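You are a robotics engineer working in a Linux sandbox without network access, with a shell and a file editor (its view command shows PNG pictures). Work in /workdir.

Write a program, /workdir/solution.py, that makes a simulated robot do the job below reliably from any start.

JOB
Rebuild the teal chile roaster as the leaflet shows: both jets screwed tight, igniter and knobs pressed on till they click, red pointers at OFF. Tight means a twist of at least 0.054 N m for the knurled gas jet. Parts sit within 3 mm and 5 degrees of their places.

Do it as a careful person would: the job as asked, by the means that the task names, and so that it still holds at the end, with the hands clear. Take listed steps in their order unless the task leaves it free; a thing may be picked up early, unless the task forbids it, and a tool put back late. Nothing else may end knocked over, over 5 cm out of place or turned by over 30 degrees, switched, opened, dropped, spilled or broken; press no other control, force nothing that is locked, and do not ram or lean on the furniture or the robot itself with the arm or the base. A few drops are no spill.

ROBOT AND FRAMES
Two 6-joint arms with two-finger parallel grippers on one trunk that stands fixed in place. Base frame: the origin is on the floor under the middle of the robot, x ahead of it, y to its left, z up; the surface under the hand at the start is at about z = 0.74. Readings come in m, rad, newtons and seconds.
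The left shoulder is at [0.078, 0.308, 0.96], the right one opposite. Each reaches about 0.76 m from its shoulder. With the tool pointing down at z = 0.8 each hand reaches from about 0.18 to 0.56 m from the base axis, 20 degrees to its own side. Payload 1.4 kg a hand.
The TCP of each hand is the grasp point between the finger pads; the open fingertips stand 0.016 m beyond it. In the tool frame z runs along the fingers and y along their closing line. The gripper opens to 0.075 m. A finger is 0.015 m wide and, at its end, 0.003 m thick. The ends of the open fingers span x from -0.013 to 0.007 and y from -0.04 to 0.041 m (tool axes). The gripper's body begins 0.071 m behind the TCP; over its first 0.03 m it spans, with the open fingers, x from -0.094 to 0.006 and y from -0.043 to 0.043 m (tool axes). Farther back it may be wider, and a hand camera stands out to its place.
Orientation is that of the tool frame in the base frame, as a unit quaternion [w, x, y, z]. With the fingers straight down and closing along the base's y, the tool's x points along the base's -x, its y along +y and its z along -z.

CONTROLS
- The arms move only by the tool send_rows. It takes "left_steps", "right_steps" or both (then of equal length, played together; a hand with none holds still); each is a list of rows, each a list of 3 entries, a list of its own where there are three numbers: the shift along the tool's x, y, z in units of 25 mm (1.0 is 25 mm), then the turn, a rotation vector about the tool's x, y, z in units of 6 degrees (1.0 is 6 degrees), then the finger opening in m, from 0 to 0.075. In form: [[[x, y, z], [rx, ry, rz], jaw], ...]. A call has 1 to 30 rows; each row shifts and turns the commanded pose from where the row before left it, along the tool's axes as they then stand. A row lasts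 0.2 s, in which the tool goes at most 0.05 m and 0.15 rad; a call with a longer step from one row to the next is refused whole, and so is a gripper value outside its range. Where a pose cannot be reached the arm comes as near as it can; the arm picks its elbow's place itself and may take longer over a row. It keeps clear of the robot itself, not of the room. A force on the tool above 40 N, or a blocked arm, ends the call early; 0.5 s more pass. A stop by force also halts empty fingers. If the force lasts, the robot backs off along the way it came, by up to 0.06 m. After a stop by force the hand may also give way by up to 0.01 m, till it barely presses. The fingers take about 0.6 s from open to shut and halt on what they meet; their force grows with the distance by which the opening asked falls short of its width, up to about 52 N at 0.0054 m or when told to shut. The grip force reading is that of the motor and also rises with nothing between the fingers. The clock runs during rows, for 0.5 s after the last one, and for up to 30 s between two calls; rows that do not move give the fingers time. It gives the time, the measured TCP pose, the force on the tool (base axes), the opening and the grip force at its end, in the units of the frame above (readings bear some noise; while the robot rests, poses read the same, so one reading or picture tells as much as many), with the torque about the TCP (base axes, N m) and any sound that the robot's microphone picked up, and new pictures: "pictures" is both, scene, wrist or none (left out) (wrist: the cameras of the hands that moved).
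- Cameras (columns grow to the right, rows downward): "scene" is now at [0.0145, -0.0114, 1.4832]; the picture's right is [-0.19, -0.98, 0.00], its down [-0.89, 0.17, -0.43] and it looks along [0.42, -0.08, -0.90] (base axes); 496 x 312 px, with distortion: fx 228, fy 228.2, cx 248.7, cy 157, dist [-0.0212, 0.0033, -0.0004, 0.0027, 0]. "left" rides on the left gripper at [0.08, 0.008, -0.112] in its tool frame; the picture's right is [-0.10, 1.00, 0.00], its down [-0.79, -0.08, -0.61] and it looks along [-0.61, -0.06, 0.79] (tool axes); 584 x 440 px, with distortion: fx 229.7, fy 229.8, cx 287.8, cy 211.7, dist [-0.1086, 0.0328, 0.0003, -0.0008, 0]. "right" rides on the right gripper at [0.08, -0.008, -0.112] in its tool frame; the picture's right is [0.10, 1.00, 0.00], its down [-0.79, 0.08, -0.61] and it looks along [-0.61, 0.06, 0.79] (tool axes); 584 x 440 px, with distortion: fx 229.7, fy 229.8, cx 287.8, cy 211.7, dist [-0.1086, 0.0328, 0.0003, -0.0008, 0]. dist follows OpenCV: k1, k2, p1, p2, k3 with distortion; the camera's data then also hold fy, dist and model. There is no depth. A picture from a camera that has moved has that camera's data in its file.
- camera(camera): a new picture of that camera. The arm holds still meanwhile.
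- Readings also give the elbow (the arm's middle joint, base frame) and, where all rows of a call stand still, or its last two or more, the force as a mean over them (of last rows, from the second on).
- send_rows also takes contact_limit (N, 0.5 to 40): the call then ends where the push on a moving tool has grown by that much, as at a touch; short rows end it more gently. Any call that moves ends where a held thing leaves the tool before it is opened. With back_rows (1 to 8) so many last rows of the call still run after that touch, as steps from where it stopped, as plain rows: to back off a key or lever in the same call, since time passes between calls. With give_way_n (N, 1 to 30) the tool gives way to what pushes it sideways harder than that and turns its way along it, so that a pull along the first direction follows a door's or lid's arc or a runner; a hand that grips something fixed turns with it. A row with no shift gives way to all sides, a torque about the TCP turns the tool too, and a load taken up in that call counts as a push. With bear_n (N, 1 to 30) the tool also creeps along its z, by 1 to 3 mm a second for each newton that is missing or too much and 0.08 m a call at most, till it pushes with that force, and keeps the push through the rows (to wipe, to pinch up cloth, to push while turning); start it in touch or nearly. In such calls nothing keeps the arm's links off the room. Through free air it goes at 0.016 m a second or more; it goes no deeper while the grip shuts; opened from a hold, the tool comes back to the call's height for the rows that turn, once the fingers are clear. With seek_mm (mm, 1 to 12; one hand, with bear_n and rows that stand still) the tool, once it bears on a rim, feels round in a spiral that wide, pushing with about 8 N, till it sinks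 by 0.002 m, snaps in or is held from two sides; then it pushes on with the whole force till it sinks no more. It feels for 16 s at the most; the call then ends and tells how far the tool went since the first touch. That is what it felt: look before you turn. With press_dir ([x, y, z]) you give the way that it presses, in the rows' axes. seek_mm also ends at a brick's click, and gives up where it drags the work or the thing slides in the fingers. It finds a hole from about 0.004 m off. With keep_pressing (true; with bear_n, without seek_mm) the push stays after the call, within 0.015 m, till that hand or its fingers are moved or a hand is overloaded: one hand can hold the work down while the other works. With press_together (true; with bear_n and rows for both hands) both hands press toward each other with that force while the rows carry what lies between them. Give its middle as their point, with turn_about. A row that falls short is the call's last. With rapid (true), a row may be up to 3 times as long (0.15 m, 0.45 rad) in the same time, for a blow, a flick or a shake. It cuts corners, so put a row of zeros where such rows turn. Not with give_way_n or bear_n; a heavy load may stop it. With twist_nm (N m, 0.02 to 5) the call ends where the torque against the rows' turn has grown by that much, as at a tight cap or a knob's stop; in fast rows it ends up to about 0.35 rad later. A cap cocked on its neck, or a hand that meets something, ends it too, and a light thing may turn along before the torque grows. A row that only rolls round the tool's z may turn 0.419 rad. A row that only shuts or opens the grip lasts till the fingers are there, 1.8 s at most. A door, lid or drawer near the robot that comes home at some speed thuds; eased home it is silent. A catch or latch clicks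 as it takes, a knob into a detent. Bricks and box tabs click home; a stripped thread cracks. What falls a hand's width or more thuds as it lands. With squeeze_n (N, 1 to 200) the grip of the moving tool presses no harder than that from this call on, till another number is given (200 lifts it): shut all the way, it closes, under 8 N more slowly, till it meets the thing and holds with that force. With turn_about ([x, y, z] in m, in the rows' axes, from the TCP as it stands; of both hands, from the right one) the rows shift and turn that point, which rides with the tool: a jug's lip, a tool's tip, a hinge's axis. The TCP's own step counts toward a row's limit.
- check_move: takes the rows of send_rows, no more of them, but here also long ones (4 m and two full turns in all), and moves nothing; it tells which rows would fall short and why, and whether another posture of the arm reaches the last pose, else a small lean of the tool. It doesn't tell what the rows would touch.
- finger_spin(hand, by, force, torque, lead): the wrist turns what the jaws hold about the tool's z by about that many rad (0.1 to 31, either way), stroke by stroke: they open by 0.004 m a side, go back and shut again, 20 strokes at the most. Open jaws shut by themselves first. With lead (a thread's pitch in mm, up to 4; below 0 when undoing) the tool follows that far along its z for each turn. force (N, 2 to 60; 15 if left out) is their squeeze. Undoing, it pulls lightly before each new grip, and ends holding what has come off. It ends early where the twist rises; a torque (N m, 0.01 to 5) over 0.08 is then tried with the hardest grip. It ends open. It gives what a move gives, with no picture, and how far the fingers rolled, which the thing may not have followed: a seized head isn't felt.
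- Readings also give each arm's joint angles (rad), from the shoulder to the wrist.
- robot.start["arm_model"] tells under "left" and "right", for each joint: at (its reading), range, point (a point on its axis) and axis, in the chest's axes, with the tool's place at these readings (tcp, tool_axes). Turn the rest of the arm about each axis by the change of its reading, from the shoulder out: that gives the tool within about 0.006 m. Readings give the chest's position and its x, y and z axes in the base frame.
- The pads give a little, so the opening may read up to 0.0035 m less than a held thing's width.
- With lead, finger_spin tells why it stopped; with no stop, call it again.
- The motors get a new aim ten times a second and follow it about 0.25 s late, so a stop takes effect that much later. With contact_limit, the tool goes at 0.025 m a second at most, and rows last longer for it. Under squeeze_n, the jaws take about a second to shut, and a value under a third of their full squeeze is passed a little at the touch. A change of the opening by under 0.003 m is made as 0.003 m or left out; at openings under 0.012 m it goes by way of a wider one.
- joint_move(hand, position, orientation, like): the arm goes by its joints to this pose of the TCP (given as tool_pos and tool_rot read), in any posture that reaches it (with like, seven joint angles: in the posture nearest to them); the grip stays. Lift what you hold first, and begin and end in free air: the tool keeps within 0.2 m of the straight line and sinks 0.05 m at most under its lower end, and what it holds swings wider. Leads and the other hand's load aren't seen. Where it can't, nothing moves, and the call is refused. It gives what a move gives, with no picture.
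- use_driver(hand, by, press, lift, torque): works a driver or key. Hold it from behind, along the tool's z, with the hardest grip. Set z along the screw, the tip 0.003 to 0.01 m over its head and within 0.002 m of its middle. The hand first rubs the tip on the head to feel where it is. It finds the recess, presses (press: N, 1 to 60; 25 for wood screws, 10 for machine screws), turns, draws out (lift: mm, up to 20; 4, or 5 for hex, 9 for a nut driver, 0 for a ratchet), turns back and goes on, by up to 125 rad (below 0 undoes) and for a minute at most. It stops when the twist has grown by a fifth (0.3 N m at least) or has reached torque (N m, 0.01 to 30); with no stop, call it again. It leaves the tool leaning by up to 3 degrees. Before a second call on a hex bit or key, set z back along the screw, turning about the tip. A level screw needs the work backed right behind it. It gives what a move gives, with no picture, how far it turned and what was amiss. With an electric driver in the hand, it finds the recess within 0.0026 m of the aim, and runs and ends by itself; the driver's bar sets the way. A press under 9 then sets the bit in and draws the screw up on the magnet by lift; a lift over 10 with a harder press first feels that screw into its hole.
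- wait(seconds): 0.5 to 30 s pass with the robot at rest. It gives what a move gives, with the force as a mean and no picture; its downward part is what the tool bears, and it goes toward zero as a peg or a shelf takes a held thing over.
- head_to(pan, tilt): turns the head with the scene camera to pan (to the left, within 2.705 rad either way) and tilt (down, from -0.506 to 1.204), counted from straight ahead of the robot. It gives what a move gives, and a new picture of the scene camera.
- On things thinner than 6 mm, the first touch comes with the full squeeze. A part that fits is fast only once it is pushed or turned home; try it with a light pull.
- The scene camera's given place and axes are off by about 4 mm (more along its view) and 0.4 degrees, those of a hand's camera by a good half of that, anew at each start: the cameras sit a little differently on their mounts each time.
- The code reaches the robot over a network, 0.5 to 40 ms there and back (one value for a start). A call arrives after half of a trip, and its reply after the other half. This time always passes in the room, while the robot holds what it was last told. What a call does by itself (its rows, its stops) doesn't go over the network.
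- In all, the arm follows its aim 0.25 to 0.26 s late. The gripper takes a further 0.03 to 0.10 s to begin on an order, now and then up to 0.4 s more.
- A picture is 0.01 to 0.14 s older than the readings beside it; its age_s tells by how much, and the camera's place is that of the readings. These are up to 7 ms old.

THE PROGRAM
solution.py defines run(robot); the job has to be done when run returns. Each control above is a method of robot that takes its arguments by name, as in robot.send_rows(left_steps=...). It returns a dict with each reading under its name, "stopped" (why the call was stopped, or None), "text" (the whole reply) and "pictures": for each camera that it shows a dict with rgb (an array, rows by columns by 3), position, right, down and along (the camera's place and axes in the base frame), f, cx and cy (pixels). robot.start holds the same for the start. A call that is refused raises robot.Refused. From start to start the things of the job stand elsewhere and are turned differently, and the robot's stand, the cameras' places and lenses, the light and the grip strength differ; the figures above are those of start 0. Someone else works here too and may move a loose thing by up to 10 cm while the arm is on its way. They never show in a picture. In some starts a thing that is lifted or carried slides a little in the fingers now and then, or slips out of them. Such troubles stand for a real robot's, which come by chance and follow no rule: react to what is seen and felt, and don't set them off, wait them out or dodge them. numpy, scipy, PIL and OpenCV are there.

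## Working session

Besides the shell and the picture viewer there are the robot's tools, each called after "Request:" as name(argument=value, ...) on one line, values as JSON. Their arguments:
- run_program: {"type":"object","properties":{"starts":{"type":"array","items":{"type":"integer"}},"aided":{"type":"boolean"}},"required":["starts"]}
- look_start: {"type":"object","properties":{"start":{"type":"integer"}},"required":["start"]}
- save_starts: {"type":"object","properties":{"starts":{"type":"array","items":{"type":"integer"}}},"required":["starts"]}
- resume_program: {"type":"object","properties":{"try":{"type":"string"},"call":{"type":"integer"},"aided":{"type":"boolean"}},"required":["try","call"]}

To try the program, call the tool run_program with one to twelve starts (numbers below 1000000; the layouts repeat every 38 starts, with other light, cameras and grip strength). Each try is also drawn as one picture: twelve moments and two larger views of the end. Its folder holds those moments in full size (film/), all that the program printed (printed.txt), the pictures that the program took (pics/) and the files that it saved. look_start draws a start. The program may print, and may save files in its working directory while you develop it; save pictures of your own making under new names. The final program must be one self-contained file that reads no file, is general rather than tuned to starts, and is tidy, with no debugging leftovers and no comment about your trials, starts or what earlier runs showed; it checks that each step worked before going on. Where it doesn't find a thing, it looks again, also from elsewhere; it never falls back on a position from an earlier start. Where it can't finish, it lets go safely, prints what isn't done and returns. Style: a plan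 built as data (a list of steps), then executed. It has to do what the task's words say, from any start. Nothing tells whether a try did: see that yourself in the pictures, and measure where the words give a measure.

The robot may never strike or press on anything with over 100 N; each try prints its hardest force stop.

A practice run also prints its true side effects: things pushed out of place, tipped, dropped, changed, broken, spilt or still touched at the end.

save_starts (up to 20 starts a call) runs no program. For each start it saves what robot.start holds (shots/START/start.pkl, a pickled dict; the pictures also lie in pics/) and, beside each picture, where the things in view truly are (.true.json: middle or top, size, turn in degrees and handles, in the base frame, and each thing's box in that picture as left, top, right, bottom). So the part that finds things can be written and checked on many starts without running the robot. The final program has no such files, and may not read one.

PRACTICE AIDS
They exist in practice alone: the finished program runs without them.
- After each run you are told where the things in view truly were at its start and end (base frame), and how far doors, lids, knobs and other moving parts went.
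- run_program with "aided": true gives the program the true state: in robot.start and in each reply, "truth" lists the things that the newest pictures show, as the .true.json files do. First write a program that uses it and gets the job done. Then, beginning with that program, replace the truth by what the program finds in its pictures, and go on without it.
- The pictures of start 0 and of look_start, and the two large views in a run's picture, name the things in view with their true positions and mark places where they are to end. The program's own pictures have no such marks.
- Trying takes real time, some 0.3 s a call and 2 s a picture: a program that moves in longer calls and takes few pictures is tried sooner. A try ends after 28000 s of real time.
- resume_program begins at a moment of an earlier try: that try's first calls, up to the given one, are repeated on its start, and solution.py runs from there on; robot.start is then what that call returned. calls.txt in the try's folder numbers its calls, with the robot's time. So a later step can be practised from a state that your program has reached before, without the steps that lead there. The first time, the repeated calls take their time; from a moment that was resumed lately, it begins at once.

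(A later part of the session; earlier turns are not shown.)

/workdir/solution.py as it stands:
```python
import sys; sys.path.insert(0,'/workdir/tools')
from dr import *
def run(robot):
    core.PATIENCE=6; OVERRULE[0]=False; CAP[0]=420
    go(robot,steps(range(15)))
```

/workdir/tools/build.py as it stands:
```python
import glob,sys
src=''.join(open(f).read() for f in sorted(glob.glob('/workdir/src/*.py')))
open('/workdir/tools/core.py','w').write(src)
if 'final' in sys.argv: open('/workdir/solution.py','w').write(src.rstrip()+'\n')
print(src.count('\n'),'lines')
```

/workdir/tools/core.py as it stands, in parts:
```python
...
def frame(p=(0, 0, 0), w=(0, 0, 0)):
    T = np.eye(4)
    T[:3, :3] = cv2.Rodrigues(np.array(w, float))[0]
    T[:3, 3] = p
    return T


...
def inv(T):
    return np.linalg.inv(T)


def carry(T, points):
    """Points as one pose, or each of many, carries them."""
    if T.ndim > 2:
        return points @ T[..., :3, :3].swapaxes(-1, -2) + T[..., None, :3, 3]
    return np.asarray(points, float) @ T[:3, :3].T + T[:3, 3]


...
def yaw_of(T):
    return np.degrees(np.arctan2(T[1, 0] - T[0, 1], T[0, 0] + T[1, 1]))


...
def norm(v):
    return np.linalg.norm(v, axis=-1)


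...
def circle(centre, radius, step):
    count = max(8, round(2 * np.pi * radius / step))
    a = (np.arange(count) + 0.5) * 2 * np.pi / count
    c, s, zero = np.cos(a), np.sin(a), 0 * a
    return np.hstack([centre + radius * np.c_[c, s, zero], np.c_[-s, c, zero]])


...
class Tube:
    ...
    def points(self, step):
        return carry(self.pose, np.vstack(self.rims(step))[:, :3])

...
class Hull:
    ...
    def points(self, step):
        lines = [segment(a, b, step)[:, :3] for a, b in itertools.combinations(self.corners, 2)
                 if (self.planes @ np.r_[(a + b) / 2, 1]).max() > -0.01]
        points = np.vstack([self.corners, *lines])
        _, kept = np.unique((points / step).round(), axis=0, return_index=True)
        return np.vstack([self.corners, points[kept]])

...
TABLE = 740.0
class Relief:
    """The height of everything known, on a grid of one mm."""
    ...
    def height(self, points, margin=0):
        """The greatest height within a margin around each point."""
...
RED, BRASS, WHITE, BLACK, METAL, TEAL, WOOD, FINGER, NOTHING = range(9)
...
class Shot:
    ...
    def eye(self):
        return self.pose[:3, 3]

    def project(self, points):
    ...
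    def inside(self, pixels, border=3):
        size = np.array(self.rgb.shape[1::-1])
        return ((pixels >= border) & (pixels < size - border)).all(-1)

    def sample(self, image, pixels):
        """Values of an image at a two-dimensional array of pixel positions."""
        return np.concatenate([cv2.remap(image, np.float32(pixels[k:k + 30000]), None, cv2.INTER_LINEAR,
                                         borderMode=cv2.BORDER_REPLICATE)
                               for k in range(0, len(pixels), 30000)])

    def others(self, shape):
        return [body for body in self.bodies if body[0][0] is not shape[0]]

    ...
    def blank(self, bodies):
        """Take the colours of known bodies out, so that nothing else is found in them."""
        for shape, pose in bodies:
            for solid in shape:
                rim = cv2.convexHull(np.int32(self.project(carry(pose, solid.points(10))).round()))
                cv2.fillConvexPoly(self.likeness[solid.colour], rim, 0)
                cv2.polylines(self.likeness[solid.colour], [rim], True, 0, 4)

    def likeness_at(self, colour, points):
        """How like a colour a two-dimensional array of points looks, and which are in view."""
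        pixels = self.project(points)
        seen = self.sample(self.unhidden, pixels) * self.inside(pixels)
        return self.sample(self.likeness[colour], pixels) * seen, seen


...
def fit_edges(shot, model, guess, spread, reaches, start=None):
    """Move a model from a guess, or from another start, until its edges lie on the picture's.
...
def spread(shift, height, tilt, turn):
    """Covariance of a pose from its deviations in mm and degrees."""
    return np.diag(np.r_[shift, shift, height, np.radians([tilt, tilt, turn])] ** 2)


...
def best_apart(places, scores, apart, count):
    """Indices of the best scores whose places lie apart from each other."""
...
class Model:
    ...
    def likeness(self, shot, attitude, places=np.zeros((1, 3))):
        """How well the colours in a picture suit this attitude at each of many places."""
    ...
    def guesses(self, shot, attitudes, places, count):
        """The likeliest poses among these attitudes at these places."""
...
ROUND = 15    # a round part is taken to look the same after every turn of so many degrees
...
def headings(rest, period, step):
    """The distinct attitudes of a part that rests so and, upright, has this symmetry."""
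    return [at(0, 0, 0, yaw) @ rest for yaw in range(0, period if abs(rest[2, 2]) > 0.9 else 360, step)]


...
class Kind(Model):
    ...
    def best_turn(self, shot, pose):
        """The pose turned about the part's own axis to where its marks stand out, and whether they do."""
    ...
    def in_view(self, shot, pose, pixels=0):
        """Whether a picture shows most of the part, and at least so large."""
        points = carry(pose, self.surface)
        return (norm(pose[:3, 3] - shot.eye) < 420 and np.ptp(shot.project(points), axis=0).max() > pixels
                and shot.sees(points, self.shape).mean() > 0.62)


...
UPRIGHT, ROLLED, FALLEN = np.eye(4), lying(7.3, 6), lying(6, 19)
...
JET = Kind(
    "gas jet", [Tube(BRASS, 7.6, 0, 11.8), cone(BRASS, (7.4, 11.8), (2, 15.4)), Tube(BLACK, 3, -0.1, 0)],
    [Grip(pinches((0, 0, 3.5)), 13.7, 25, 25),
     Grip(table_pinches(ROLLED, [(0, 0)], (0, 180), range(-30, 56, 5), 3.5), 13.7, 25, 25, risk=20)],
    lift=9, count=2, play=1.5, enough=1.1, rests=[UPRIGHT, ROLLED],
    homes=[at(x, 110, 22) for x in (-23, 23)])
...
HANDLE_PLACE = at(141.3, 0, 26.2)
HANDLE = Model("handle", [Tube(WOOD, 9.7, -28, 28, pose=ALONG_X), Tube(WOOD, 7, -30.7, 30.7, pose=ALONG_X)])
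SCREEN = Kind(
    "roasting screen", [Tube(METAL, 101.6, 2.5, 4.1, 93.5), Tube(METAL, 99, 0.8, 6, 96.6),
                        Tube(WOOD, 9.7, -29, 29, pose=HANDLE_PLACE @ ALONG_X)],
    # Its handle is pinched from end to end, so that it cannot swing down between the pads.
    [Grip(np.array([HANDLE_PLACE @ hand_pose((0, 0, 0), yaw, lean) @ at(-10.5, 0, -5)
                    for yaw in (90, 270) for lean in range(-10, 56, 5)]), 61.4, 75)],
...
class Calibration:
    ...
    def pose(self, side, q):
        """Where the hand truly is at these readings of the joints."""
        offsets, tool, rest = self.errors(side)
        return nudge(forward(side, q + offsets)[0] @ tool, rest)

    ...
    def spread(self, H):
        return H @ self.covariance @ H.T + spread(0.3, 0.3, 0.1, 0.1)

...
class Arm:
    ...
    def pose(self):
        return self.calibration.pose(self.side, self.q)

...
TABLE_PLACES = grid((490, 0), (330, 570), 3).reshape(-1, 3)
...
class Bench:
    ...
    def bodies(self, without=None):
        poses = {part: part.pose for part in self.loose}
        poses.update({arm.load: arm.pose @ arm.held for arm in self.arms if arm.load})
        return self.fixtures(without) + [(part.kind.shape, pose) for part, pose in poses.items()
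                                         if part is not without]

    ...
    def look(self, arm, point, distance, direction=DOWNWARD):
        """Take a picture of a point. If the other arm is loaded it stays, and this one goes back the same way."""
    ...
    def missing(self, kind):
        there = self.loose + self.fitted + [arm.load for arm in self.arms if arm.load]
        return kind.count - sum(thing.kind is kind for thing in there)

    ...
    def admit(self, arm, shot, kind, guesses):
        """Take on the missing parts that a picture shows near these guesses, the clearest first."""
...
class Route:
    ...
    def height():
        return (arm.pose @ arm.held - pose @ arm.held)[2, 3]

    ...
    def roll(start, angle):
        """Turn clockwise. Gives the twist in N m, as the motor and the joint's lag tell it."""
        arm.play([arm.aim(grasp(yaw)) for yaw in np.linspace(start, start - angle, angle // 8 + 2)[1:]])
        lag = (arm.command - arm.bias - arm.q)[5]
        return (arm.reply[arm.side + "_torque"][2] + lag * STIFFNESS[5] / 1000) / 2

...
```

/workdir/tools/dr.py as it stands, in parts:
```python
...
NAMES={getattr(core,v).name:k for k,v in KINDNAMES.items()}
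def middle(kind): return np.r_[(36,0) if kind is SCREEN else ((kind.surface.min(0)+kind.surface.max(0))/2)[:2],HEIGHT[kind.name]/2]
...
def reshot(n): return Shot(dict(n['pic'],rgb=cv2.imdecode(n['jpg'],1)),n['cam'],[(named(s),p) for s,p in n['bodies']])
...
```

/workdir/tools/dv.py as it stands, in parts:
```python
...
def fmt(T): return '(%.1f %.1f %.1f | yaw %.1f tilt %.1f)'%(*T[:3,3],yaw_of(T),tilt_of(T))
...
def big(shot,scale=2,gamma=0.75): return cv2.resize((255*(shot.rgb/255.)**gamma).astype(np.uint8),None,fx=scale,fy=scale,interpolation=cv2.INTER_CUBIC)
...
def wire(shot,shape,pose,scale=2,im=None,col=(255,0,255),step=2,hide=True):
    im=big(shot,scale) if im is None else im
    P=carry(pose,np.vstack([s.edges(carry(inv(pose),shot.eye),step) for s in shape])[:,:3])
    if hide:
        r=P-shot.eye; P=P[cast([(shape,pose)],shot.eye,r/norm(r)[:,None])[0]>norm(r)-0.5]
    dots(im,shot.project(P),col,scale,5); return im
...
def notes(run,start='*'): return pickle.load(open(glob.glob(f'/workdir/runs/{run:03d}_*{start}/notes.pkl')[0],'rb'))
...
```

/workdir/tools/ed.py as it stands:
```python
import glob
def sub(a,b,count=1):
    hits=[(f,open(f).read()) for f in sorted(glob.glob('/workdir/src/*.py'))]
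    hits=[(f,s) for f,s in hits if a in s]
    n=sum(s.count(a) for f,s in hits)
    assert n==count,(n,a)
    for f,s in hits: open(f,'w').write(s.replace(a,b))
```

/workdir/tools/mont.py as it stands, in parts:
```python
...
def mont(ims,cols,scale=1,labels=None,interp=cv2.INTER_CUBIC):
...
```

```bash
cd /workdir/tools; cat > t_scr2.py <<'E'
import sys; sys.path.insert(0,'/workdir/tools')
from dr import *
def rim_contrast(shot, poses):
    """How sharply a smooth band ends at the screen's rim, for each of many poses."""
    ring = circle((0, 0, 4), 1, 0.13)[:, :3]
    pixels = [shot.project(carry(poses, ring * (r, r, 1))) for r in (95.5, 99, 105)]
    inner, outer, beyond = (shot.sample(shot.bands, p)[..., [BLACK, METAL]] for p in pixels)
    seen = shot.sample(shot.unhidden, pixels[1]) * shot.inside(pixels[1])
    step = np.minimum(abs(outer - beyond).sum(-1), 0.5) - np.minimum(abs(outer - inner).sum(-1), 0.5)
    return (step * seen).sum(1) / np.maximum(seen.sum(1), 0.6 * len(ring))
def screen_guesses(shot, places, dbg=None):
    places = np.vstack([places[::3] * (1, 1, 0) + (0, 0, z) for z in (770, 830, 890)])
    fits = [fit_edges(shot, HANDLE, guess, spread(15, 25, 10, 10), (10, 8, 6, 4, 2, 2))
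            for guess in HANDLE.guesses(shot, headings(UPRIGHT, 180, 15), places, 4)]
    if dbg: [print('   handle',fmt(f.pose),'%.2f %d'%(f.score,f.count)) for f in fits]
    out=[]
    for fit in sorted(fits,key=lambda f:-f.score)[:1]:
        handle=fit.pose; ray=handle[:3,3]-shot.eye
        turns=np.array([at(0,0,0,yaw_of(handle)+yaw+end)@frame(w=(0,np.radians(pitch),0))@frame(w=(np.radians(roll),0,0))@inv(HANDLE_PLACE) for end in (0,180) for yaw in range(-8,9,2) for pitch in range(-40,41,2) for roll in range(-32,33,4)])
        poses=np.vstack([frame(shot.eye+ray*k)@turns for k in (0.94,1,1.06)])
        c=rim_contrast(shot,poses)
        for k in best_apart(poses[:,:3,3],c,12,4): out.append((c[k],poses[k]))
    return out
if __name__=='__main__':
  ims=[];lab=[]
  for run,start,lo,hi in ((52,'start8',1085,1145),(49,'start35',1233,1300)):
    done=set()
    for n in notes(run,start):
        if not lo<=n['n']<=hi or n['n'] in done or not n['tag'].startswith('sight'): continue
        done.add(n['n']); shot=reshot(n); t=[t for t in n['truth'] if t['name']==NAMES[SCREEN.name]]
        if not t: continue
        shot.bodies=shot.others(SCREEN.shape)
        shot.blank([b for b in shot.bodies[1:] if b[0][0].colour!=FINGER])
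        places=TABLE_PLACES+(0,0,830); places=places[(norm(places-shot.eye)<420)&shot.inside(shot.project(places),-60)]
        t0=time.time(); print(run,n['n'],t[0]['centre'],t[0]['yaw'],t[0]['tilt']); gs=screen_guesses(shot,places,1); print('   time %.1f'%(time.time()-t0))
        best=None
        for c,g in gs:
            f=fit_edges(shot,SCREEN,g,spread(6,3,8,8),(9,6,4,3,2)); f=fit_edges(shot,SCREEN,f.pose,spread(6,3,8,8),(9,5,3,2,2))
            print('   c%.2f'%c,fmt(g),'->',fmt(f.pose),'%.2f %d'%(f.score,f.count),'ev %.2f'%SCREEN.likeness(shot,f.pose)[0],SCREEN.in_view(shot,g),SCREEN.best_turn(shot,f.pose)[1],carry(f.pose,middle(SCREEN))-1000*np.array(t[0]['centre']))
            if best is None or f.score>best.score: best=f
        ims.append((wire(shot,SCREEN.shape,best.pose,1) if best else big(shot,1))[...,::-1]); lab.append(f"{run} {n['n']} {best.score if best else 0:.2f}")
  cv2.imwrite('/workdir/v/a.png',mont(ims[:12],4,1,lab[:12]))
E
python t_scr2.py 2>&1 | cut -c1-170 | head -120
```

```text
52 1090 [0.373, 0.043, 0.89] -91.0 3
   handle (215.3 -156.8 835.6 | yaw 88.7 tilt 1.7) 0.71 34
   handle (214.4 -168.4 834.1 | yaw 87.4 tilt 3.8) 0.67 33
   handle (216.2 -152.8 837.0 | yaw 87.6 tilt 3.5) 0.75 32
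   handle (210.0 -138.9 828.9 | yaw 118.3 tilt 1.4) 0.04 34
   time 1.5
   c0.11 (240.1 -70.5 718.8 | yaw -88.5 tilt 49.5) -> (240.4 -70.9 718.8 | yaw -89.1 tilt 49.2) 0.03 140 ev 0.53 False False [-144.9 -129.2 -136.1]
   c0.11 (228.8 -42.8 746.8 | yaw -95.6 tilt 34.2) -> (227.3 -47.2 747.5 | yaw -96.7 tilt 30.9) 0.03 165 ev 0.48 False False [-147.1 -111.9 -108.6]
   c0.10 (230.4 -61.6 726.9 | yaw -88.5 tilt 42.6) -> (229.6 -63.5 727.2 | yaw -88.5 tilt 42.9) 0.03 150 ev 0.55 False False [-149.6 -122.4 -126.3]
   c0.10 (232.0 -27.7 776.3 | yaw -100.7 tilt 10.8) -> (231.6 -28.2 776.3 | yaw -100.2 tilt 9.3) 0.03 159 ev 0.51 False False [-146.3 -103.6  -90.3]
52 1094 [0.373, 0.043, 0.89] -91.0 3
   handle (368.5 -62.0 895.7 | yaw 89.9 tilt 1.2) 0.93 53
   handle (229.7 177.3 822.4 | yaw 24.3 tilt 4.1) 0.33 30
   handle (368.1 -62.3 895.2 | yaw 89.2 tilt 2.2) 0.93 54
   handle (159.3 191.6 768.1 | yaw 26.8 tilt 1.0) 0.25 26
   time 1.4
   c0.21 (371.6 71.2 891.6 | yaw -95.1 tilt 19.9) -> (371.4 75.4 886.4 | yaw -93.5 tilt 14.4) 0.39 668 ev 0.70 True True [-0.7 -5.9  8.9]
   c0.20 (370.1 79.9 873.9 | yaw -90.8 tilt 2.0) -> (370.2 79.1 875.2 | yaw -90.7 tilt 2.4) 0.72 722 ev 0.85 True True [-3.2 -0.6  1.7]
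   c0.18 (366.1 53.4 809.9 | yaw -92.7 tilt 27.1) -> (366.3 57.1 814.4 | yaw -88.1 tilt 29.3) 0.53 313 ev 0.23 False True [ -4.2  -8.6 -42.4]
   c0.18 (371.5 80.7 909.2 | yaw -91.7 tilt 17.8) -> (371.4 77.0 902.5 | yaw -95.2 tilt 21.0) 0.42 648 ev 0.52 False True [-3.  -5.8 18.3]
52 1097 [0.373, 0.043, 0.89] -91.0 3
   handle (242.9 137.0 894.3 | yaw 90.4 tilt 1.8) 0.82 91
   handle (242.2 125.4 893.3 | yaw 90.3 tilt 2.1) 0.65 104
   handle (242.4 144.6 893.2 | yaw 90.6 tilt 2.1) 0.78 83
   handle (239.8 -191.5 896.3 | yaw 86.6 tilt 3.6) 0.80 52
   time 1.4
   c0.18 (216.5 9.3 834.0 | yaw 89.0 tilt 35.4) -> (212.8 6.0 839.3 | yaw 84.9 tilt 32.3) 0.16 477 ev 0.28 False True [-146.8   -8.5  -25.7]
   c0.18 (219.0 2.1 850.9 | yaw 86.1 tilt 25.2) -> (218.9 3.3 851.0 | yaw 86.8 tilt 25.6) 0.21 541 ev 0.41 False True [-143.8   -6.6  -18.5]
   c0.16 (248.1 19.2 816.0 | yaw 102.0 tilt 28.0) -> (253.1 17.2 816.8 | yaw 104.3 tilt 32.0) 0.22 447 ev 0.20 False True [-117.3    1.8  -44. ]
   c0.16 (244.3 9.2 824.1 | yaw 91.9 tilt 23.3) -> (241.0 9.4 826.9 | yaw 90.6 tilt 26.3) 0.23 530 ev 0.05 False True [-128.    -8.2  -32.1]
52 1102 [0.373, 0.043, 0.89] -91.0 3
   handle (758.3 -105.4 887.9 | yaw -2.8 tilt 11.1) 0.48 42
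   handle (773.9 -115.8 880.1 | yaw 20.7 tilt 3.2) 0.42 42
   handle (398.4 -349.1 895.5 | yaw 9.8 tilt 6.8) 0.38 53
   handle (416.0 -441.4 831.2 | yaw 157.3 tilt 13.6) 0.40 31
   time 1.4
   c0.16 (880.1 -118.0 899.0 | yaw 176.8 tilt 12.6) -> (876.6 -117.3 896.1 | yaw 176.2 tilt 14.2) 0.18 246 ev 0.17 False False [ 464.8 -156.    15.8]
   c0.15 (594.8 -96.9 914.5 | yaw -4.7 tilt 21.5) -> (596.6 -95.9 913.3 | yaw -5.1 tilt 18.9) 0.25 433 ev 0.73 False False [ 263.  -144.2   29.8]
   c0.15 (639.2 -90.7 908.0 | yaw -4.6 tilt 37.2) -> (647.7 -86.6 912.5 | yaw -6.9 tilt 41.7) 0.23 367 ev 0.57 False False [ 313.5 -140.3   23. ]
   c0.14 (922.1 -104.5 900.8 | yaw 178.4 tilt 26.7) -> (918.8 -106.4 897.9 | yaw 177.4 tilt 25.6) 0.14 228 ev -0.05 False False [ 505.8 -151.    12.4]
52 1105 [0.373, 0.043, 0.89] -91.0 3
   handle (331.0 6.0 830.0 | yaw 165.0 tilt 0.0) 0.00 0
   handle (321.3 16.8 839.1 | yaw 134.1 tilt 2.9) 0.27 37
   handle (391.0 63.0 770.0 | yaw 165.0 tilt 0.0) 0.00 0
   handle (162.1 -262.8 744.9 | yaw 90.1 tilt 1.6) 0.65 66
   time 1.4
   c0.11 (194.6 -119.9 787.4 | yaw -102.9 tilt 33.9) -> (186.2 -119.9 791.4 | yaw -100.2 tilt 43.4) 0.13 477 ev 0.40 False True [-199.9 -201.   -98.7]
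   c0.10 (187.2 -131.5 765.3 | yaw -101.9 tilt 36.2) -> (181.4 -129.6 766.4 | yaw -98.0 tilt 40.5) 0.15 449 ev 0.42 False True [-203.4 -211.1 -121.6]
   c0.09 (191.1 -142.5 818.0 | yaw -108.2 tilt 47.4) -> (187.5 -141.1 820.8 | yaw -105.2 tilt 46.5) 0.13 550 ev 0.34 False False [-198.1 -221.3  -77.9]
   c0.08 (166.7 -139.1 818.0 | yaw -87.5 tilt 47.4) -> (163.5 -136.8 819.1 | yaw -87.0 tilt 43.0) 0.13 486 ev 0.40 False False [-205.9 -218.9  -79.7]
52 1109 [0.373, 0.043, 0.89] -91.0 3
   handle (234.8 207.1 831.7 | yaw 23.4 tilt 6.6) 0.57 42
   handle (302.2 235.8 898.5 | yaw 23.2 tilt 1.6) 0.59 39
   handle (305.6 242.6 886.6 | yaw 60.3 tilt 3.5) 0.08 47
   handle (257.3 238.3 835.5 | yaw 85.2 tilt 4.8) 0.63 41
   time 1.5
   c0.17 (270.4 103.4 805.4 | yaw 88.7 tilt 10.0) -> (261.5 105.1 807.4 | yaw 87.2 tilt 9.2) 0.26 231 ev 0.41 False False [-112.6   97.   -62.7]
   c0.16 (236.4 104.7 884.3 | yaw 88.6 tilt 40.8) -> (237.0 105.4 884.7 | yaw 89.3 tilt 41.6) 0.15 339 ev 0.35 False False [-137.8  102.   -12.1]
   c0.16 (250.6 92.6 808.9 | yaw 91.3 tilt 5.7) -> (251.0 94.2 810.1 | yaw 88.9 tilt 5.6) 0.27 379 ev 0.34 True False [-122.9   87.9  -63.4]
   c0.16 (260.7 95.5 819.8 | yaw 89.6 tilt 12.6) -> (265.1 93.2 820.1 | yaw 92.3 tilt 13.6) 0.24 389 ev 0.47 True False [-113.    87.4  -55.4]
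52 1115 [0.373, 0.043, 0.89] -91.0 3
   handle (202.6 307.6 864.1 | yaw 90.6 tilt 2.7) 0.68 86
   handle (203.3 294.4 866.2 | yaw 90.4 tilt 2.1) 0.72 97
   handle (201.6 307.6 861.7 | yaw 90.7 tilt 2.8) 0.69 82
   handle (268.0 -36.0 770.0 | yaw 105.0 tilt 0.0) 0.00 0
   time 1.5
   c0.14 (236.1 189.1 781.1 | yaw 89.0 tilt 44.0) -> (230.6 182.8 782.8 | yaw 88.9 tilt 38.3) 0.11 430 ev 0.45 True True [-153.  163.  -76.]
   c0.13 (205.8 191.9 765.5 | yaw 89.2 tilt 34.2) -> (200.1 189.6 767.4 | yaw 86.2 tilt 32.6) 0.10 389 ev 0.31 False True [-172.5  167.3  -88. ]
   c0.12 (200.1 164.4 812.8 | yaw 79.0 tilt 28.6) -> (197.8 161.9 812.0 | yaw 79.3 tilt 26.3) 0.20 441 ev 0.48 False True [-177.8  150.   -52.6]
   c0.12 (196.3 165.6 795.0 | yaw 81.6 tilt 25.4) -> (193.8 166.3 795.7 | yaw 78.9 tilt 26.2) 0.22 398 ev 0.56 False True [-180.7  151.9  -66.1]
52 1119 [0.373, 0.043, 0.89] -91.0 3
   handle (351.4 -3.2 830.7 | yaw 125.5 tilt 1.3) 0.29 16
   handle (328.0 9.0 830.0 | yaw 165.0 tilt 0.0) 0.00 0
   handle (346.0 6.0 830.0 | yaw 165.0 tilt 0.0) 0.00 0
   handle (337.0 6.0 830.0 | yaw 150.0 tilt 0.0) 0.00 0
   time 1.2
   c0.13 (293.9 90.9 782.9 | yaw -49.0 tilt 31.0) -> (293.5 91.3 783.4 | yaw -49.5 tilt 29.8) 0.27 21 ev 0.22 False False [-66.9  18.1 -83.1]
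   c0.12 (283.4 100.9 721.2 | yaw -55.3 tilt 34.2) -> (283.7 101.0 721.1 | yaw -55.4 tilt 32.5) 0.15 15 ev 0.20 False False [ -78.8   40.1 -134.5]
   c0.12 (261.9 119.5 760.6 | yaw -44.5 tilt 31.9) -> (261.9 119.5 760.6 | yaw -44.5 tilt 31.9) 0.00 0 ev 0.30 False False [ -97.4   48.2 -104.1]
   c0.12 (292.6 57.3 742.5 | yaw -49.6 tilt 32.2) -> (294.4 56.2 742.0 | yaw -43.3 tilt 35.3) 0.28 26 ev 0.18 False False [ -65.9   -1.2 -112.6]
52 1122 [0.373, 0.043, 0.89] -91.0 3
   handle (298.0 -269.7 882.1 | yaw 125.2 tilt 4.8) 0.48 59
   handle (304.7 -279.3 881.6 | yaw 125.3 tilt 1.1) 0.60 63
   handle (238.6 -185.8 831.8 | yaw 125.6 tilt 1.1) 0.49 43
   handle (293.4 -263.6 884.0 | yaw 121.3 tilt 2.4) 0.44 55
   time 1.4
   c0.14 (220.4 -146.7 893.6 | yaw -57.3 tilt 23.9) -> (223.3 -141.6 894.7 | yaw -60.2 tilt 26.6) 0.20 314 ev 0.46 False False [-132.2 -220.7    7.5]
   c0.14 (213.7 -165.2 932.5 | yaw -48.6 tilt 38.8) -> (211.2 -160.7 934.3 | yaw -48.7 tilt 40.7) 0.19 256 ev 0.33 False False [-134.8 -232.4   36.1]
   c0.14 (223.9 -179.3 899.0 | yaw -50.7 tilt 21.1) -> (223.8 -178.6 899.7 | yaw -51.4 tilt 22.5) 0.19 316 ev 0.51 True False [-127.2 -254.7   16.3]
   c0.13 (216.4 -189.2 917.9 | yaw -46.7 tilt 22.0) -> (220.0 -188.7 917.5 | yaw -48.4 tilt 20.6) 0.15 261 ev 0.42 False False [-126.4 -261.6   31.7]
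52 1129 [0.373, 0.043, 0.89] -91.0 3
   handle (404.0 81.0 838.5 | yaw 120.7 tilt 0.6) 0.44 28
   handle (397.8 89.2 838.1 | yaw 120.5 tilt 0.1) 0.48 29
   handle (322.0 0.0 770.0 | yaw 120.0 tilt 0.0) 0.00 0
   handle (427.7 193.9 834.2 | yaw 12.7 tilt 4.4) 0.66 56
   time 1.2
   c0.16 (330.7 154.5 756.8 | yaw 8.5 tilt 41.5) -> (330.0 149.2 757.7 | yaw 10.3 tilt 42.2) 0.27 78 ev 0.26 False False [ -22.4  123.7 -102.5]
   c0.15 (285.3 162.0 780.0 | yaw 10.7 tilt 8.0) -> (288.2 159.4 781.0 | yaw 12.6 tilt 8.2) 0.57 35 ev 0.27 False False [-52.3 122.9 -86.2]
   c0.15 (340.3 193.3 735.9 | yaw 14.2 tilt 40.8) -> (338.2 192.5 735.4 | yaw 14.0 tilt 40.3) 0.31 55 ev 0.24 False False [ -16.3  147.3 -119. ]
   c0.15 (309.5 154.0 738.9 | yaw 3.6 tilt 38.8) -> (308.4 153.8 739.3 | yaw 1.2 tilt 37.0) 0.36 72 ev 0.24 False False [ -40.7  122.3 -120.4]
52 1133 [0.373, 0.043, 0.89] -91.0 3
   handle (796.4 -411.1 836.1 | yaw 10.2 tilt 5.0) 0.41 59
   handle (787.0 -408.2 826.3 | yaw 0.8 tilt 2.5) 0.48 58
   handle (778.8 -409.1 829.2 | yaw 0.0 tilt 0.1) 0.44 63
   handle (791.4 -530.4 835.3 | yaw -0.3 tilt 0.5) 0.59 28
   time 1.3
   c0.13 (643.2 -504.5 892.8 | yaw -10.6 tilt 33.6) -> (640.7 -504.1 893.1 | yaw -13.2 tilt 35.2) 0.13 559 ev 0.15 False False [ 306.3 -557.6   -1.6]
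   c0.11 (662.7 -515.3 897.4 | yaw -5.7 tilt 36.8) -> (661.1 -515.4 897.6 | yaw -7.0 tilt 37.5) 0.07 445 ev 0.14 False False [ 327.5 -562.5    0.4]
   c0.11 (636.8 -507.0 871.4 | yaw -8.1 tilt 37.2) -> (633.0 -502.8 865.1 | yaw -11.7 tilt 41.1) 0.09 499 ev -0.02 False False [ 297.7 -559.8  -23.8]
   c0.10 (663.2 -502.6 893.9 | yaw -14.5 tilt 38.8) -> (663.4 -499.6 894.9 | yaw -16.7 tilt 39.3) 0.08 517 ev 0.32 False False [ 327.9 -555.8   -1.5]
52 1137 [0.373, 0.043, 0.89] -91.0 3
   handle (461.8 512.3 891.8 | yaw -0.3 tilt 0.0) 0.26 89
   handle (464.3 519.2 843.6 | yaw 0.0 tilt 1.0) 0.47 69
   handle (480.8 528.9 809.8 | yaw 15.7 tilt 1.7) 0.19 69
   handle (249.4 371.8 835.8 | yaw 90.9 tilt 0.6) 0.89 28
   time 1.5
   c0.14 (253.7 228.2 840.5 | yaw 90.5 tilt 19.9) -> (256.0 231.0 839.8 | yaw 90.1 tilt 18.4) 0.14 302 ev 0.12 False False [-121.   226.5  -39.4]
   c0.14 (269.5 242.8 892.3 | yaw 96.0 tilt 38.8) -> (266.5 240.4 894.7 | yaw 97.1 tilt 38.6) 0.12 237 ev -0.02 False False [-114.3  236.7    0.6]
   c0.14 (261.4 239.8 883.6 | yaw 91.8 tilt 39.2) -> (262.4 247.8 882.7 | yaw 85.2 tilt 39.0) 0.08 245 ev 0.10 False False [-113.5  244.9   -4.8]
   c0.13 (280.6 237.3 830.4 | yaw 97.1 tilt 8.9) -> (276.5 237.5 830.8 | yaw 97.5 tilt 8.7) 0.20 362 ev 0.21 True False [-103.2  231.6  -45.1]
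```

```bash
cd /workdir/tools; cat > e2.py <<'E'
from ed import sub
sub('''def overview(shot, landmark):''','''def rim_contrast(shot, poses):
    """How well a smooth grey band shows along the screen's rim, for each of many poses."""
    def change(other):
        return np.minimum(abs(outer - other).sum(-1), 0.5)

    ring = circle((0, 0, 4), 1, 0.13)[:, :3]
    inner, outer, beyond = (shot.sample(shot.bands, shot.project(carry(poses, ring * (r, r, 1))))[..., [BLACK, METAL]]
                            for r in (95.5, 99, 105))
    grey, seen = shot.likeness_at(METAL, carry(poses, ring * (97.5, 97.5, 1)))
    merit = 0.3 * grey + seen * (change(beyond) - change(inner) - change(np.roll(outer, 1, 1)))
    return merit.sum(1) / np.maximum(seen.sum(1), 0.6 * len(ring))


def screen_guesses(shot, places):
    """Poses of the screen at any height and slant in front of these places. Its handle is found first."""
    places = np.vstack([shot.eye + share * (places[::2] - shot.eye) for share in (0.45, 0.65, 0.9)])
    fits = [fit_edges(shot, HANDLE, guess, spread(15, 25, 10, 10), (10, 8, 6, 4, 2, 2))
            for guess in HANDLE.guesses(shot, headings(UPRIGHT, 180, 15), places, 5)]
    handle = max(fits, key=lambda fit: fit.score, default=None)
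    if handle is None or handle.score < 0.55:
        return []
    angles = itertools.product([*range(-6, 7, 2), *range(174, 187, 2)], range(-40, 41, 2), range(-32, 33, 4))
    poses = np.array([np.eye(4)] * len(angles := np.array(list(angles)) + (yaw_of(handle.pose), 0, 0)))
    poses[:, :3, :3] = Rotation.from_euler("ZYX", angles, degrees=True).as_matrix()
    poses = np.vstack([frame(shot.eye + share * (handle.pose[:3, 3] - shot.eye)) @ poses @ inv(HANDLE_PLACE)
                       for share in (0.96, 1, 1.04)])
    return list(poses[best_apart(poses[:, :3, 3], rim_contrast(shot, poses), 10, 5)])


def overview(shot, landmark):''')
sub('''                self.admit(arm, shot, kind, [guess for rest in kind.rests[:1 if kind is JET else None] for guess in
                                             kind.guesses(shot, headings(rest, ROUND, 15), places, 4)])
''','''                self.admit(arm, shot, kind, [guess for rest in kind.rests[:1 if kind is JET else None] for guess in
                                             kind.guesses(shot, headings(rest, ROUND, 15), places, 4)])
                if kind is SCREEN and lost_high and self.missing(kind):
                    self.admit(arm, shot, kind, screen_guesses(shot, places))
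''')
E
python e2.py; python build.py
cat > t_scr2.py <<'E'
import sys; sys.path.insert(0,'/workdir/tools')
from dr import *
ims=[];lab=[]
for run,start,lo,hi in ((52,'start8',1085,1145),(49,'start35',1233,1300)):
    done=set()
    for n in notes(run,start):
        if not lo<=n['n']<=hi or n['n'] in done or not n['tag'].startswith('sight'): continue
        done.add(n['n']); shot=reshot(n); t=[t for t in n['truth'] if t['name']==NAMES[SCREEN.name]]
        if not t: continue
        shot.bodies=shot.others(SCREEN.shape); fx=[b for b in shot.bodies[1:] if b[0][0].colour!=FINGER]
        shot.blank(fx)
        places=TABLE_PLACES.copy(); places[:,2]=Relief(fx).height(places); places=places[(norm(places-shot.eye)<420)&shot.inside(shot.project(places))&(places[:,0]<760)]
        t0=time.time(); gs=screen_guesses(shot,places); print(run,n['n'],t[0]['centre'],t[0]['yaw'],t[0]['tilt'],'   time %.1f'%(time.time()-t0))
        for g,c in zip(gs,rim_contrast(shot,np.array(gs)) if gs else []):
            if not SCREEN.in_view(shot,g): print('   c%.2f not in view'%c,fmt(g)); continue
            f=fit_edges(shot,SCREEN,g,spread(6,3,8,8),(9,6,4,3,2)); f=fit_edges(shot,SCREEN,f.pose,spread(6,3,8,8),(9,5,3,2,2))
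            print('   c%.2f'%c,fmt(g),'->',fmt(f.pose),'%.2f %d'%(f.score,f.count),'ev %.2f'%SCREEN.likeness(shot,f.pose)[0],SCREEN.best_turn(shot,f.pose)[1],carry(f.pose,middle(SCREEN))-1000*np.array(t[0]['centre']))
E
python t_scr2.py 2>&1 | cut -c1-170 | head -90
```

```text
2346 lines
52 1090 [0.373, 0.043, 0.89] -91.0 3    time 1.6
   c0.15 not in view (371.2 78.0 875.1 | yaw -91.3 tilt 2.0)
   c0.12 not in view (375.9 79.9 884.9 | yaw -95.0 tilt 8.9)
   c0.09 not in view (368.3 76.6 865.2 | yaw -89.0 tilt 8.9)
   c0.09 (359.6 -208.6 880.6 | yaw 86.5 tilt 7.2) -> (357.2 -206.3 881.5 | yaw 86.0 tilt 12.7) 0.16 493 ev 0.40 True [ -10.4 -211.6    4.5]
   c0.07 (366.4 -205.8 889.7 | yaw 90.5 tilt 7.2) -> (359.4 -206.6 885.3 | yaw 85.8 tilt 8.8) 0.15 530 ev 0.47 True [ -10.7 -211.4    7.6]
52 1094 [0.373, 0.043, 0.89] -91.0 3    time 1.1
   c0.07 not in view (335.3 -83.3 868.2 | yaw 91.6 tilt 17.1)
   c0.05 not in view (349.6 -62.2 804.1 | yaw 84.9 tilt 35.0)
   c0.05 not in view (342.8 -84.6 882.3 | yaw 95.9 tilt 24.2)
   c0.05 not in view (333.1 -84.5 856.0 | yaw 92.1 tilt 8.9)
   c0.04 not in view (355.4 -83.3 871.0 | yaw 99.1 tilt 12.8)
52 1097 [0.373, 0.043, 0.89] -91.0 3    time 1.1
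   c0.06 not in view (242.5 251.4 817.7 | yaw -91.9 tilt 25.2)
   c0.05 not in view (247.4 230.6 785.2 | yaw -77.3 tilt 45.6)
   c0.05 not in view (246.2 242.8 796.9 | yaw -74.2 tilt 45.3)
   c0.04 not in view (257.8 238.6 785.3 | yaw -80.9 tilt 48.1)
   c0.04 not in view (248.1 265.4 817.4 | yaw -98.3 tilt 23.2)
52 1102 [0.373, 0.043, 0.89] -91.0 3    time 0.3
52 1105 [0.373, 0.043, 0.89] -91.0 3    time 1.1
   c0.09 (186.1 -406.7 837.0 | yaw 103.6 tilt 44.4) -> (190.3 -397.8 838.0 | yaw 107.9 tilt 49.3) 0.11 397 ev 0.52 False [-195.3 -404.9  -65. ]
   c0.09 (192.5 -409.3 828.7 | yaw 105.7 tilt 44.0) -> (189.6 -404.0 831.2 | yaw 108.6 tilt 51.4) 0.12 441 ev 0.53 False [-197.1 -411.2  -71.2]
   c0.08 (193.1 -414.4 814.7 | yaw 103.9 tilt 40.3) -> (190.9 -406.8 819.5 | yaw 109.1 tilt 49.9) 0.12 450 ev 0.57 False [-196.  -414.   -82.8]
   c0.08 not in view (183.0 -401.9 846.5 | yaw 104.3 tilt 49.5)
   c0.07 (188.8 -420.5 790.3 | yaw 99.0 tilt 35.4) -> (184.2 -422.6 788.3 | yaw 101.8 tilt 44.6) 0.09 458 ev 0.65 False [-201.5 -427.6 -105. ]
52 1109 [0.373, 0.043, 0.89] -91.0 3    time 1.4
   c0.01 not in view (362.6 369.8 961.4 | yaw -117.5 tilt 48.1)
   c0.00 not in view (349.7 371.7 965.7 | yaw -112.1 tilt 49.5)
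   c0.00 not in view (278.1 113.4 907.5 | yaw 77.0 tilt 26.7)
   c0.00 not in view (338.1 390.7 853.3 | yaw -103.9 tilt 25.2)
   c0.00 not in view (345.2 392.7 864.6 | yaw -107.3 tilt 32.2)
52 1115 [0.373, 0.043, 0.89] -91.0 3    time 1.4
   c0.06 not in view (225.7 390.0 755.7 | yaw -83.9 tilt 49.5)
   c0.04 not in view (201.3 392.9 761.9 | yaw -83.1 tilt 38.7)
   c0.03 not in view (228.3 393.2 764.8 | yaw -84.6 tilt 48.1)
   c0.02 not in view (198.4 389.9 746.8 | yaw -86.4 tilt 40.2)
   c0.02 not in view (198.9 400.3 769.1 | yaw -80.2 tilt 35.8)
52 1119 [0.373, 0.043, 0.89] -91.0 3    time 0.3
52 1122 [0.373, 0.043, 0.89] -91.0 3    time 0.5
52 1129 [0.373, 0.043, 0.89] -91.0 3    time 1.3
   c0.05 not in view (265.2 167.2 837.0 | yaw 8.6 tilt 34.6)
   c0.04 not in view (258.8 162.4 830.9 | yaw 8.6 tilt 34.6)
   c0.04 not in view (270.3 183.7 826.4 | yaw 4.9 tilt 25.2)
   c0.04 not in view (257.3 172.4 818.6 | yaw 4.9 tilt 22.3)
   c0.03 not in view (264.0 182.2 814.7 | yaw 3.6 tilt 20.8)
52 1133 [0.373, 0.043, 0.89] -91.0 3    time 0.2
52 1137 [0.373, 0.043, 0.89] -91.0 3    time 1.2
   c0.03 not in view (503.7 637.2 760.2 | yaw -98.5 tilt 34.8)
   c0.02 not in view (501.6 626.4 750.1 | yaw -98.0 tilt 40.7)
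   c0.02 (496.9 410.1 925.8 | yaw 101.7 tilt 46.7) -> (491.3 392.3 925.3 | yaw 102.7 tilt 47.5) 0.08 568 ev 0.19 True [101.9 386.1  36.9]
   c0.01 not in view (503.2 644.1 767.5 | yaw -99.9 tilt 30.2)
   c0.01 not in view (476.2 641.9 745.6 | yaw -98.8 tilt 42.3)
52 1140 [0.373, 0.043, 0.89] -91.0 3    time 1.2
   c0.05 not in view (147.9 106.6 643.8 | yaw 100.3 tilt 48.1)
   c0.05 not in view (142.6 124.1 667.4 | yaw 95.7 tilt 46.7)
   c0.05 not in view (141.7 114.2 657.3 | yaw 95.7 tilt 46.7)
   c0.05 not in view (140.5 100.9 650.8 | yaw 95.0 tilt 45.3)
   c0.05 not in view (148.8 120.2 650.5 | yaw 100.9 tilt 49.5)
52 1143 [0.373, 0.043, 0.89] -91.0 3    time 0.5
49 1238 [0.301, -0.062, 0.894] -94.0 4    time 1.4
   c0.10 not in view (323.9 -31.1 878.5 | yaw -96.2 tilt 32.2)
   c0.09 not in view (314.3 -28.7 881.0 | yaw -95.0 tilt 20.1)
   c0.08 not in view (299.9 -26.7 880.2 | yaw -93.3 tilt 4.0)
   c0.06 not in view (271.4 -307.6 876.6 | yaw 82.7 tilt 12.0)
   c0.06 not in view (308.7 -310.3 886.9 | yaw 93.2 tilt 16.5)
49 1241 [0.277, -0.07, 0.895] -111.0 5    time 1.2
   c0.11 not in view (297.1 -37.1 911.2 | yaw -111.6 tilt 32.9)
   c0.10 not in view (301.5 -35.9 884.5 | yaw -113.5 tilt 8.2)
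   c0.08 not in view (288.4 -38.3 877.8 | yaw -113.6 tilt 8.9)
   c0.05 not in view (308.1 -43.4 944.0 | yaw -118.4 tilt 26.3)
   c0.05 not in view (210.7 -304.5 882.4 | yaw 72.1 tilt 32.1)
49 1244 [0.276, -0.07, 0.896] -112.0 5    time 0.5
49 1248 [0.276, -0.07, 0.896] -111.0 2    time 0.6
49 1251 [0.282, -0.073, 0.894] -111.0 11    time 1.5
   c0.08 not in view (161.2 69.0 848.0 | yaw -19.5 tilt 22.5)
   c0.08 not in view (158.9 59.7 852.0 | yaw -15.1 tilt 18.4)
   c0.08 not in view (201.9 98.6 913.3 | yaw -37.0 tilt 44.4)
   c0.06 (169.6 61.7 849.9 | yaw -15.6 tilt 25.9) -> (164.8 64.5 849.9 | yaw -16.3 tilt 28.5) 0.09 347 ev 0.33 False [-78.5 133.1 -34.3]
   c0.06 not in view (174.6 77.7 854.2 | yaw -21.6 tilt 23.2)
49 1255 [0.282, -0.073, 0.894] -111.0 11    time 1.0
   c0.12 (145.1 -453.0 622.2 | yaw 95.3 tilt 47.4) -> (151.8 -454.7 621.3 | yaw 97.4 tilt 46.1) 0.13 400 ev 0.65 False [-122.2 -365.1 -237. ]
   c0.11 (150.9 -453.5 611.0 | yaw 99.3 tilt 47.4) -> (150.6 -457.8 611.4 | yaw 96.8 tilt 45.6) 0.12 394 ev 0.64 False [-123.3 -367.9 -247. ]
   c0.08 (147.5 -453.5 632.8 | yaw 93.8 tilt 45.6) -> (152.6 -452.7 632.9 | yaw 97.2 tilt 46.5) 0.12 409 ev 0.64 False [-121.9 -364.  -224.8]
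   c0.07 (161.4 -453.9 621.1 | yaw 100.3 tilt 44.0) -> (153.9 -453.4 621.2 | yaw 98.1 tilt 45.2) 0.12 396 ev 0.59 False [-120.7 -363.3 -237.1]
   c0.07 (167.2 -453.1 609.9 | yaw 104.3 tilt 44.0) -> (151.6 -457.6 611.0 | yaw 97.1 tilt 45.4) 0.12 396 ev 0.64 False [-122.6 -367.6 -247.4]
49 1258 [0.282, -0.073, 0.894] -111.0 11    time 0.3
49 1261 [0.282, -0.073, 0.894] -111.0 11    time 0.4
49 1265 [0.282, -0.073, 0.894] -111.0 11    time 0.4
49 1268 [0.282, -0.073, 0.894] -111.0 11    time 1.2
   c0.06 (186.6 276.2 813.3 | yaw -92.5 tilt 29.0) -> (182.1 276.2 814.6 | yaw -89.3 tilt 26.1) 0.12 555 ev 0.39 True [-90.9 316.5 -57.6]
```

```bash
cd /workdir/tools; cat > e3.py <<'E'
from ed import sub
sub('''def screen_guesses(shot, places):
    """Poses of the screen at any height and slant in front of these places. Its handle is found first."""
    places = np.vstack([shot.eye + share * (places[::2] - shot.eye) for share in (0.45, 0.65, 0.9)])
''','''def screen_guesses(shot):
    """Poses of the screen at any height and slant above the table. Its handle is found first."""
    rays = TABLE_PLACES[::2] + (0, 0, TABLE) - shot.eye
    places = np.vstack([shot.eye + rays * (z - shot.eye[2]) / rays[:, 2:] for z in (770, 830, 890)])
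''')
sub("screen_guesses(shot, places))","screen_guesses(shot))")
sub("self.look(arm, points.pop(0), 260))","self.look(arm, points.pop(0), 260 + kind.radius / 4))")
E
python e3.py; python build.py; sed -i 's/screen_guesses(shot,places)/screen_guesses(shot)/' t_scr2.py; python t_scr2.py 2>&1 | cut -c1-170 | head -24
```

```text
2347 lines
52 1090 [0.373, 0.043, 0.89] -91.0 3    time 2.5
   c0.15 not in view (371.1 78.0 875.2 | yaw -91.3 tilt 2.0)
   c0.12 not in view (375.8 80.0 885.0 | yaw -95.0 tilt 8.9)
   c0.09 (359.6 -208.5 880.7 | yaw 86.5 tilt 7.2) -> (355.2 -206.3 883.6 | yaw 85.3 tilt 14.5) 0.19 477 ev 0.44 True [ -11.5 -211.5    5.9]
   c0.09 not in view (368.2 76.7 865.3 | yaw -89.0 tilt 8.9)
   c0.07 (366.3 -205.8 889.8 | yaw 90.5 tilt 7.2) -> (359.7 -206.7 885.1 | yaw 85.7 tilt 8.9) 0.15 535 ev 0.45 True [ -10.7 -211.5    7.4]
52 1094 [0.373, 0.043, 0.89] -91.0 3    time 2.3
   c0.19 (371.0 81.6 871.5 | yaw -91.2 tilt 4.0) -> (370.2 79.1 875.2 | yaw -90.7 tilt 2.4) 0.72 723 ev 0.85 True [-3.2 -0.6  1.7]
   c0.16 not in view (398.3 -193.2 924.7 | yaw 99.4 tilt 32.9)
   c0.14 not in view (386.6 -183.6 962.2 | yaw 98.3 tilt 40.8)
   c0.14 not in view (389.9 -205.3 918.8 | yaw 99.9 tilt 33.9)
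   c0.13 not in view (398.8 -181.2 963.6 | yaw 104.9 tilt 45.3)
52 1097 [0.373, 0.043, 0.89] -91.0 3    time 2.3
   c0.06 not in view (242.6 251.3 817.9 | yaw -91.9 tilt 25.2)
   c0.05 not in view (247.6 230.4 785.4 | yaw -77.3 tilt 45.6)
   c0.05 not in view (246.3 242.6 797.1 | yaw -74.2 tilt 45.3)
   c0.04 not in view (265.4 259.7 823.1 | yaw -92.6 tilt 28.0)
   c0.04 not in view (257.9 238.5 785.5 | yaw -80.9 tilt 48.1)
52 1102 [0.373, 0.043, 0.89] -91.0 3    time 1.5
52 1105 [0.373, 0.043, 0.89] -91.0 3    time 2.3
   c0.09 (193.1 -396.1 802.1 | yaw 102.7 tilt 38.2) -> (192.9 -393.0 803.3 | yaw 107.6 tilt 46.5) 0.09 524 ev 0.63 False [-194.8 -399.3  -94.2]
   c0.08 (184.3 -390.4 818.5 | yaw 104.2 tilt 45.9) -> (184.3 -389.8 817.6 | yaw 105.3 tilt 48.0) 0.13 458 ev 0.59 False [-200.1 -396.1  -84.2]
   c0.06 (191.8 -398.5 791.4 | yaw 100.9 tilt 32.9) -> (192.6 -390.3 790.5 | yaw 102.6 tilt 35.5) 0.08 594 ev 0.59 False [-193.5 -395.3  -98.6]
   c0.05 (192.3 -388.4 825.8 | yaw 105.8 tilt 44.0) -> (190.7 -377.4 830.1 | yaw 111.4 tilt 54.5) 0.12 464 ev 0.60 False [-196.6 -385.9  -74.9]
```

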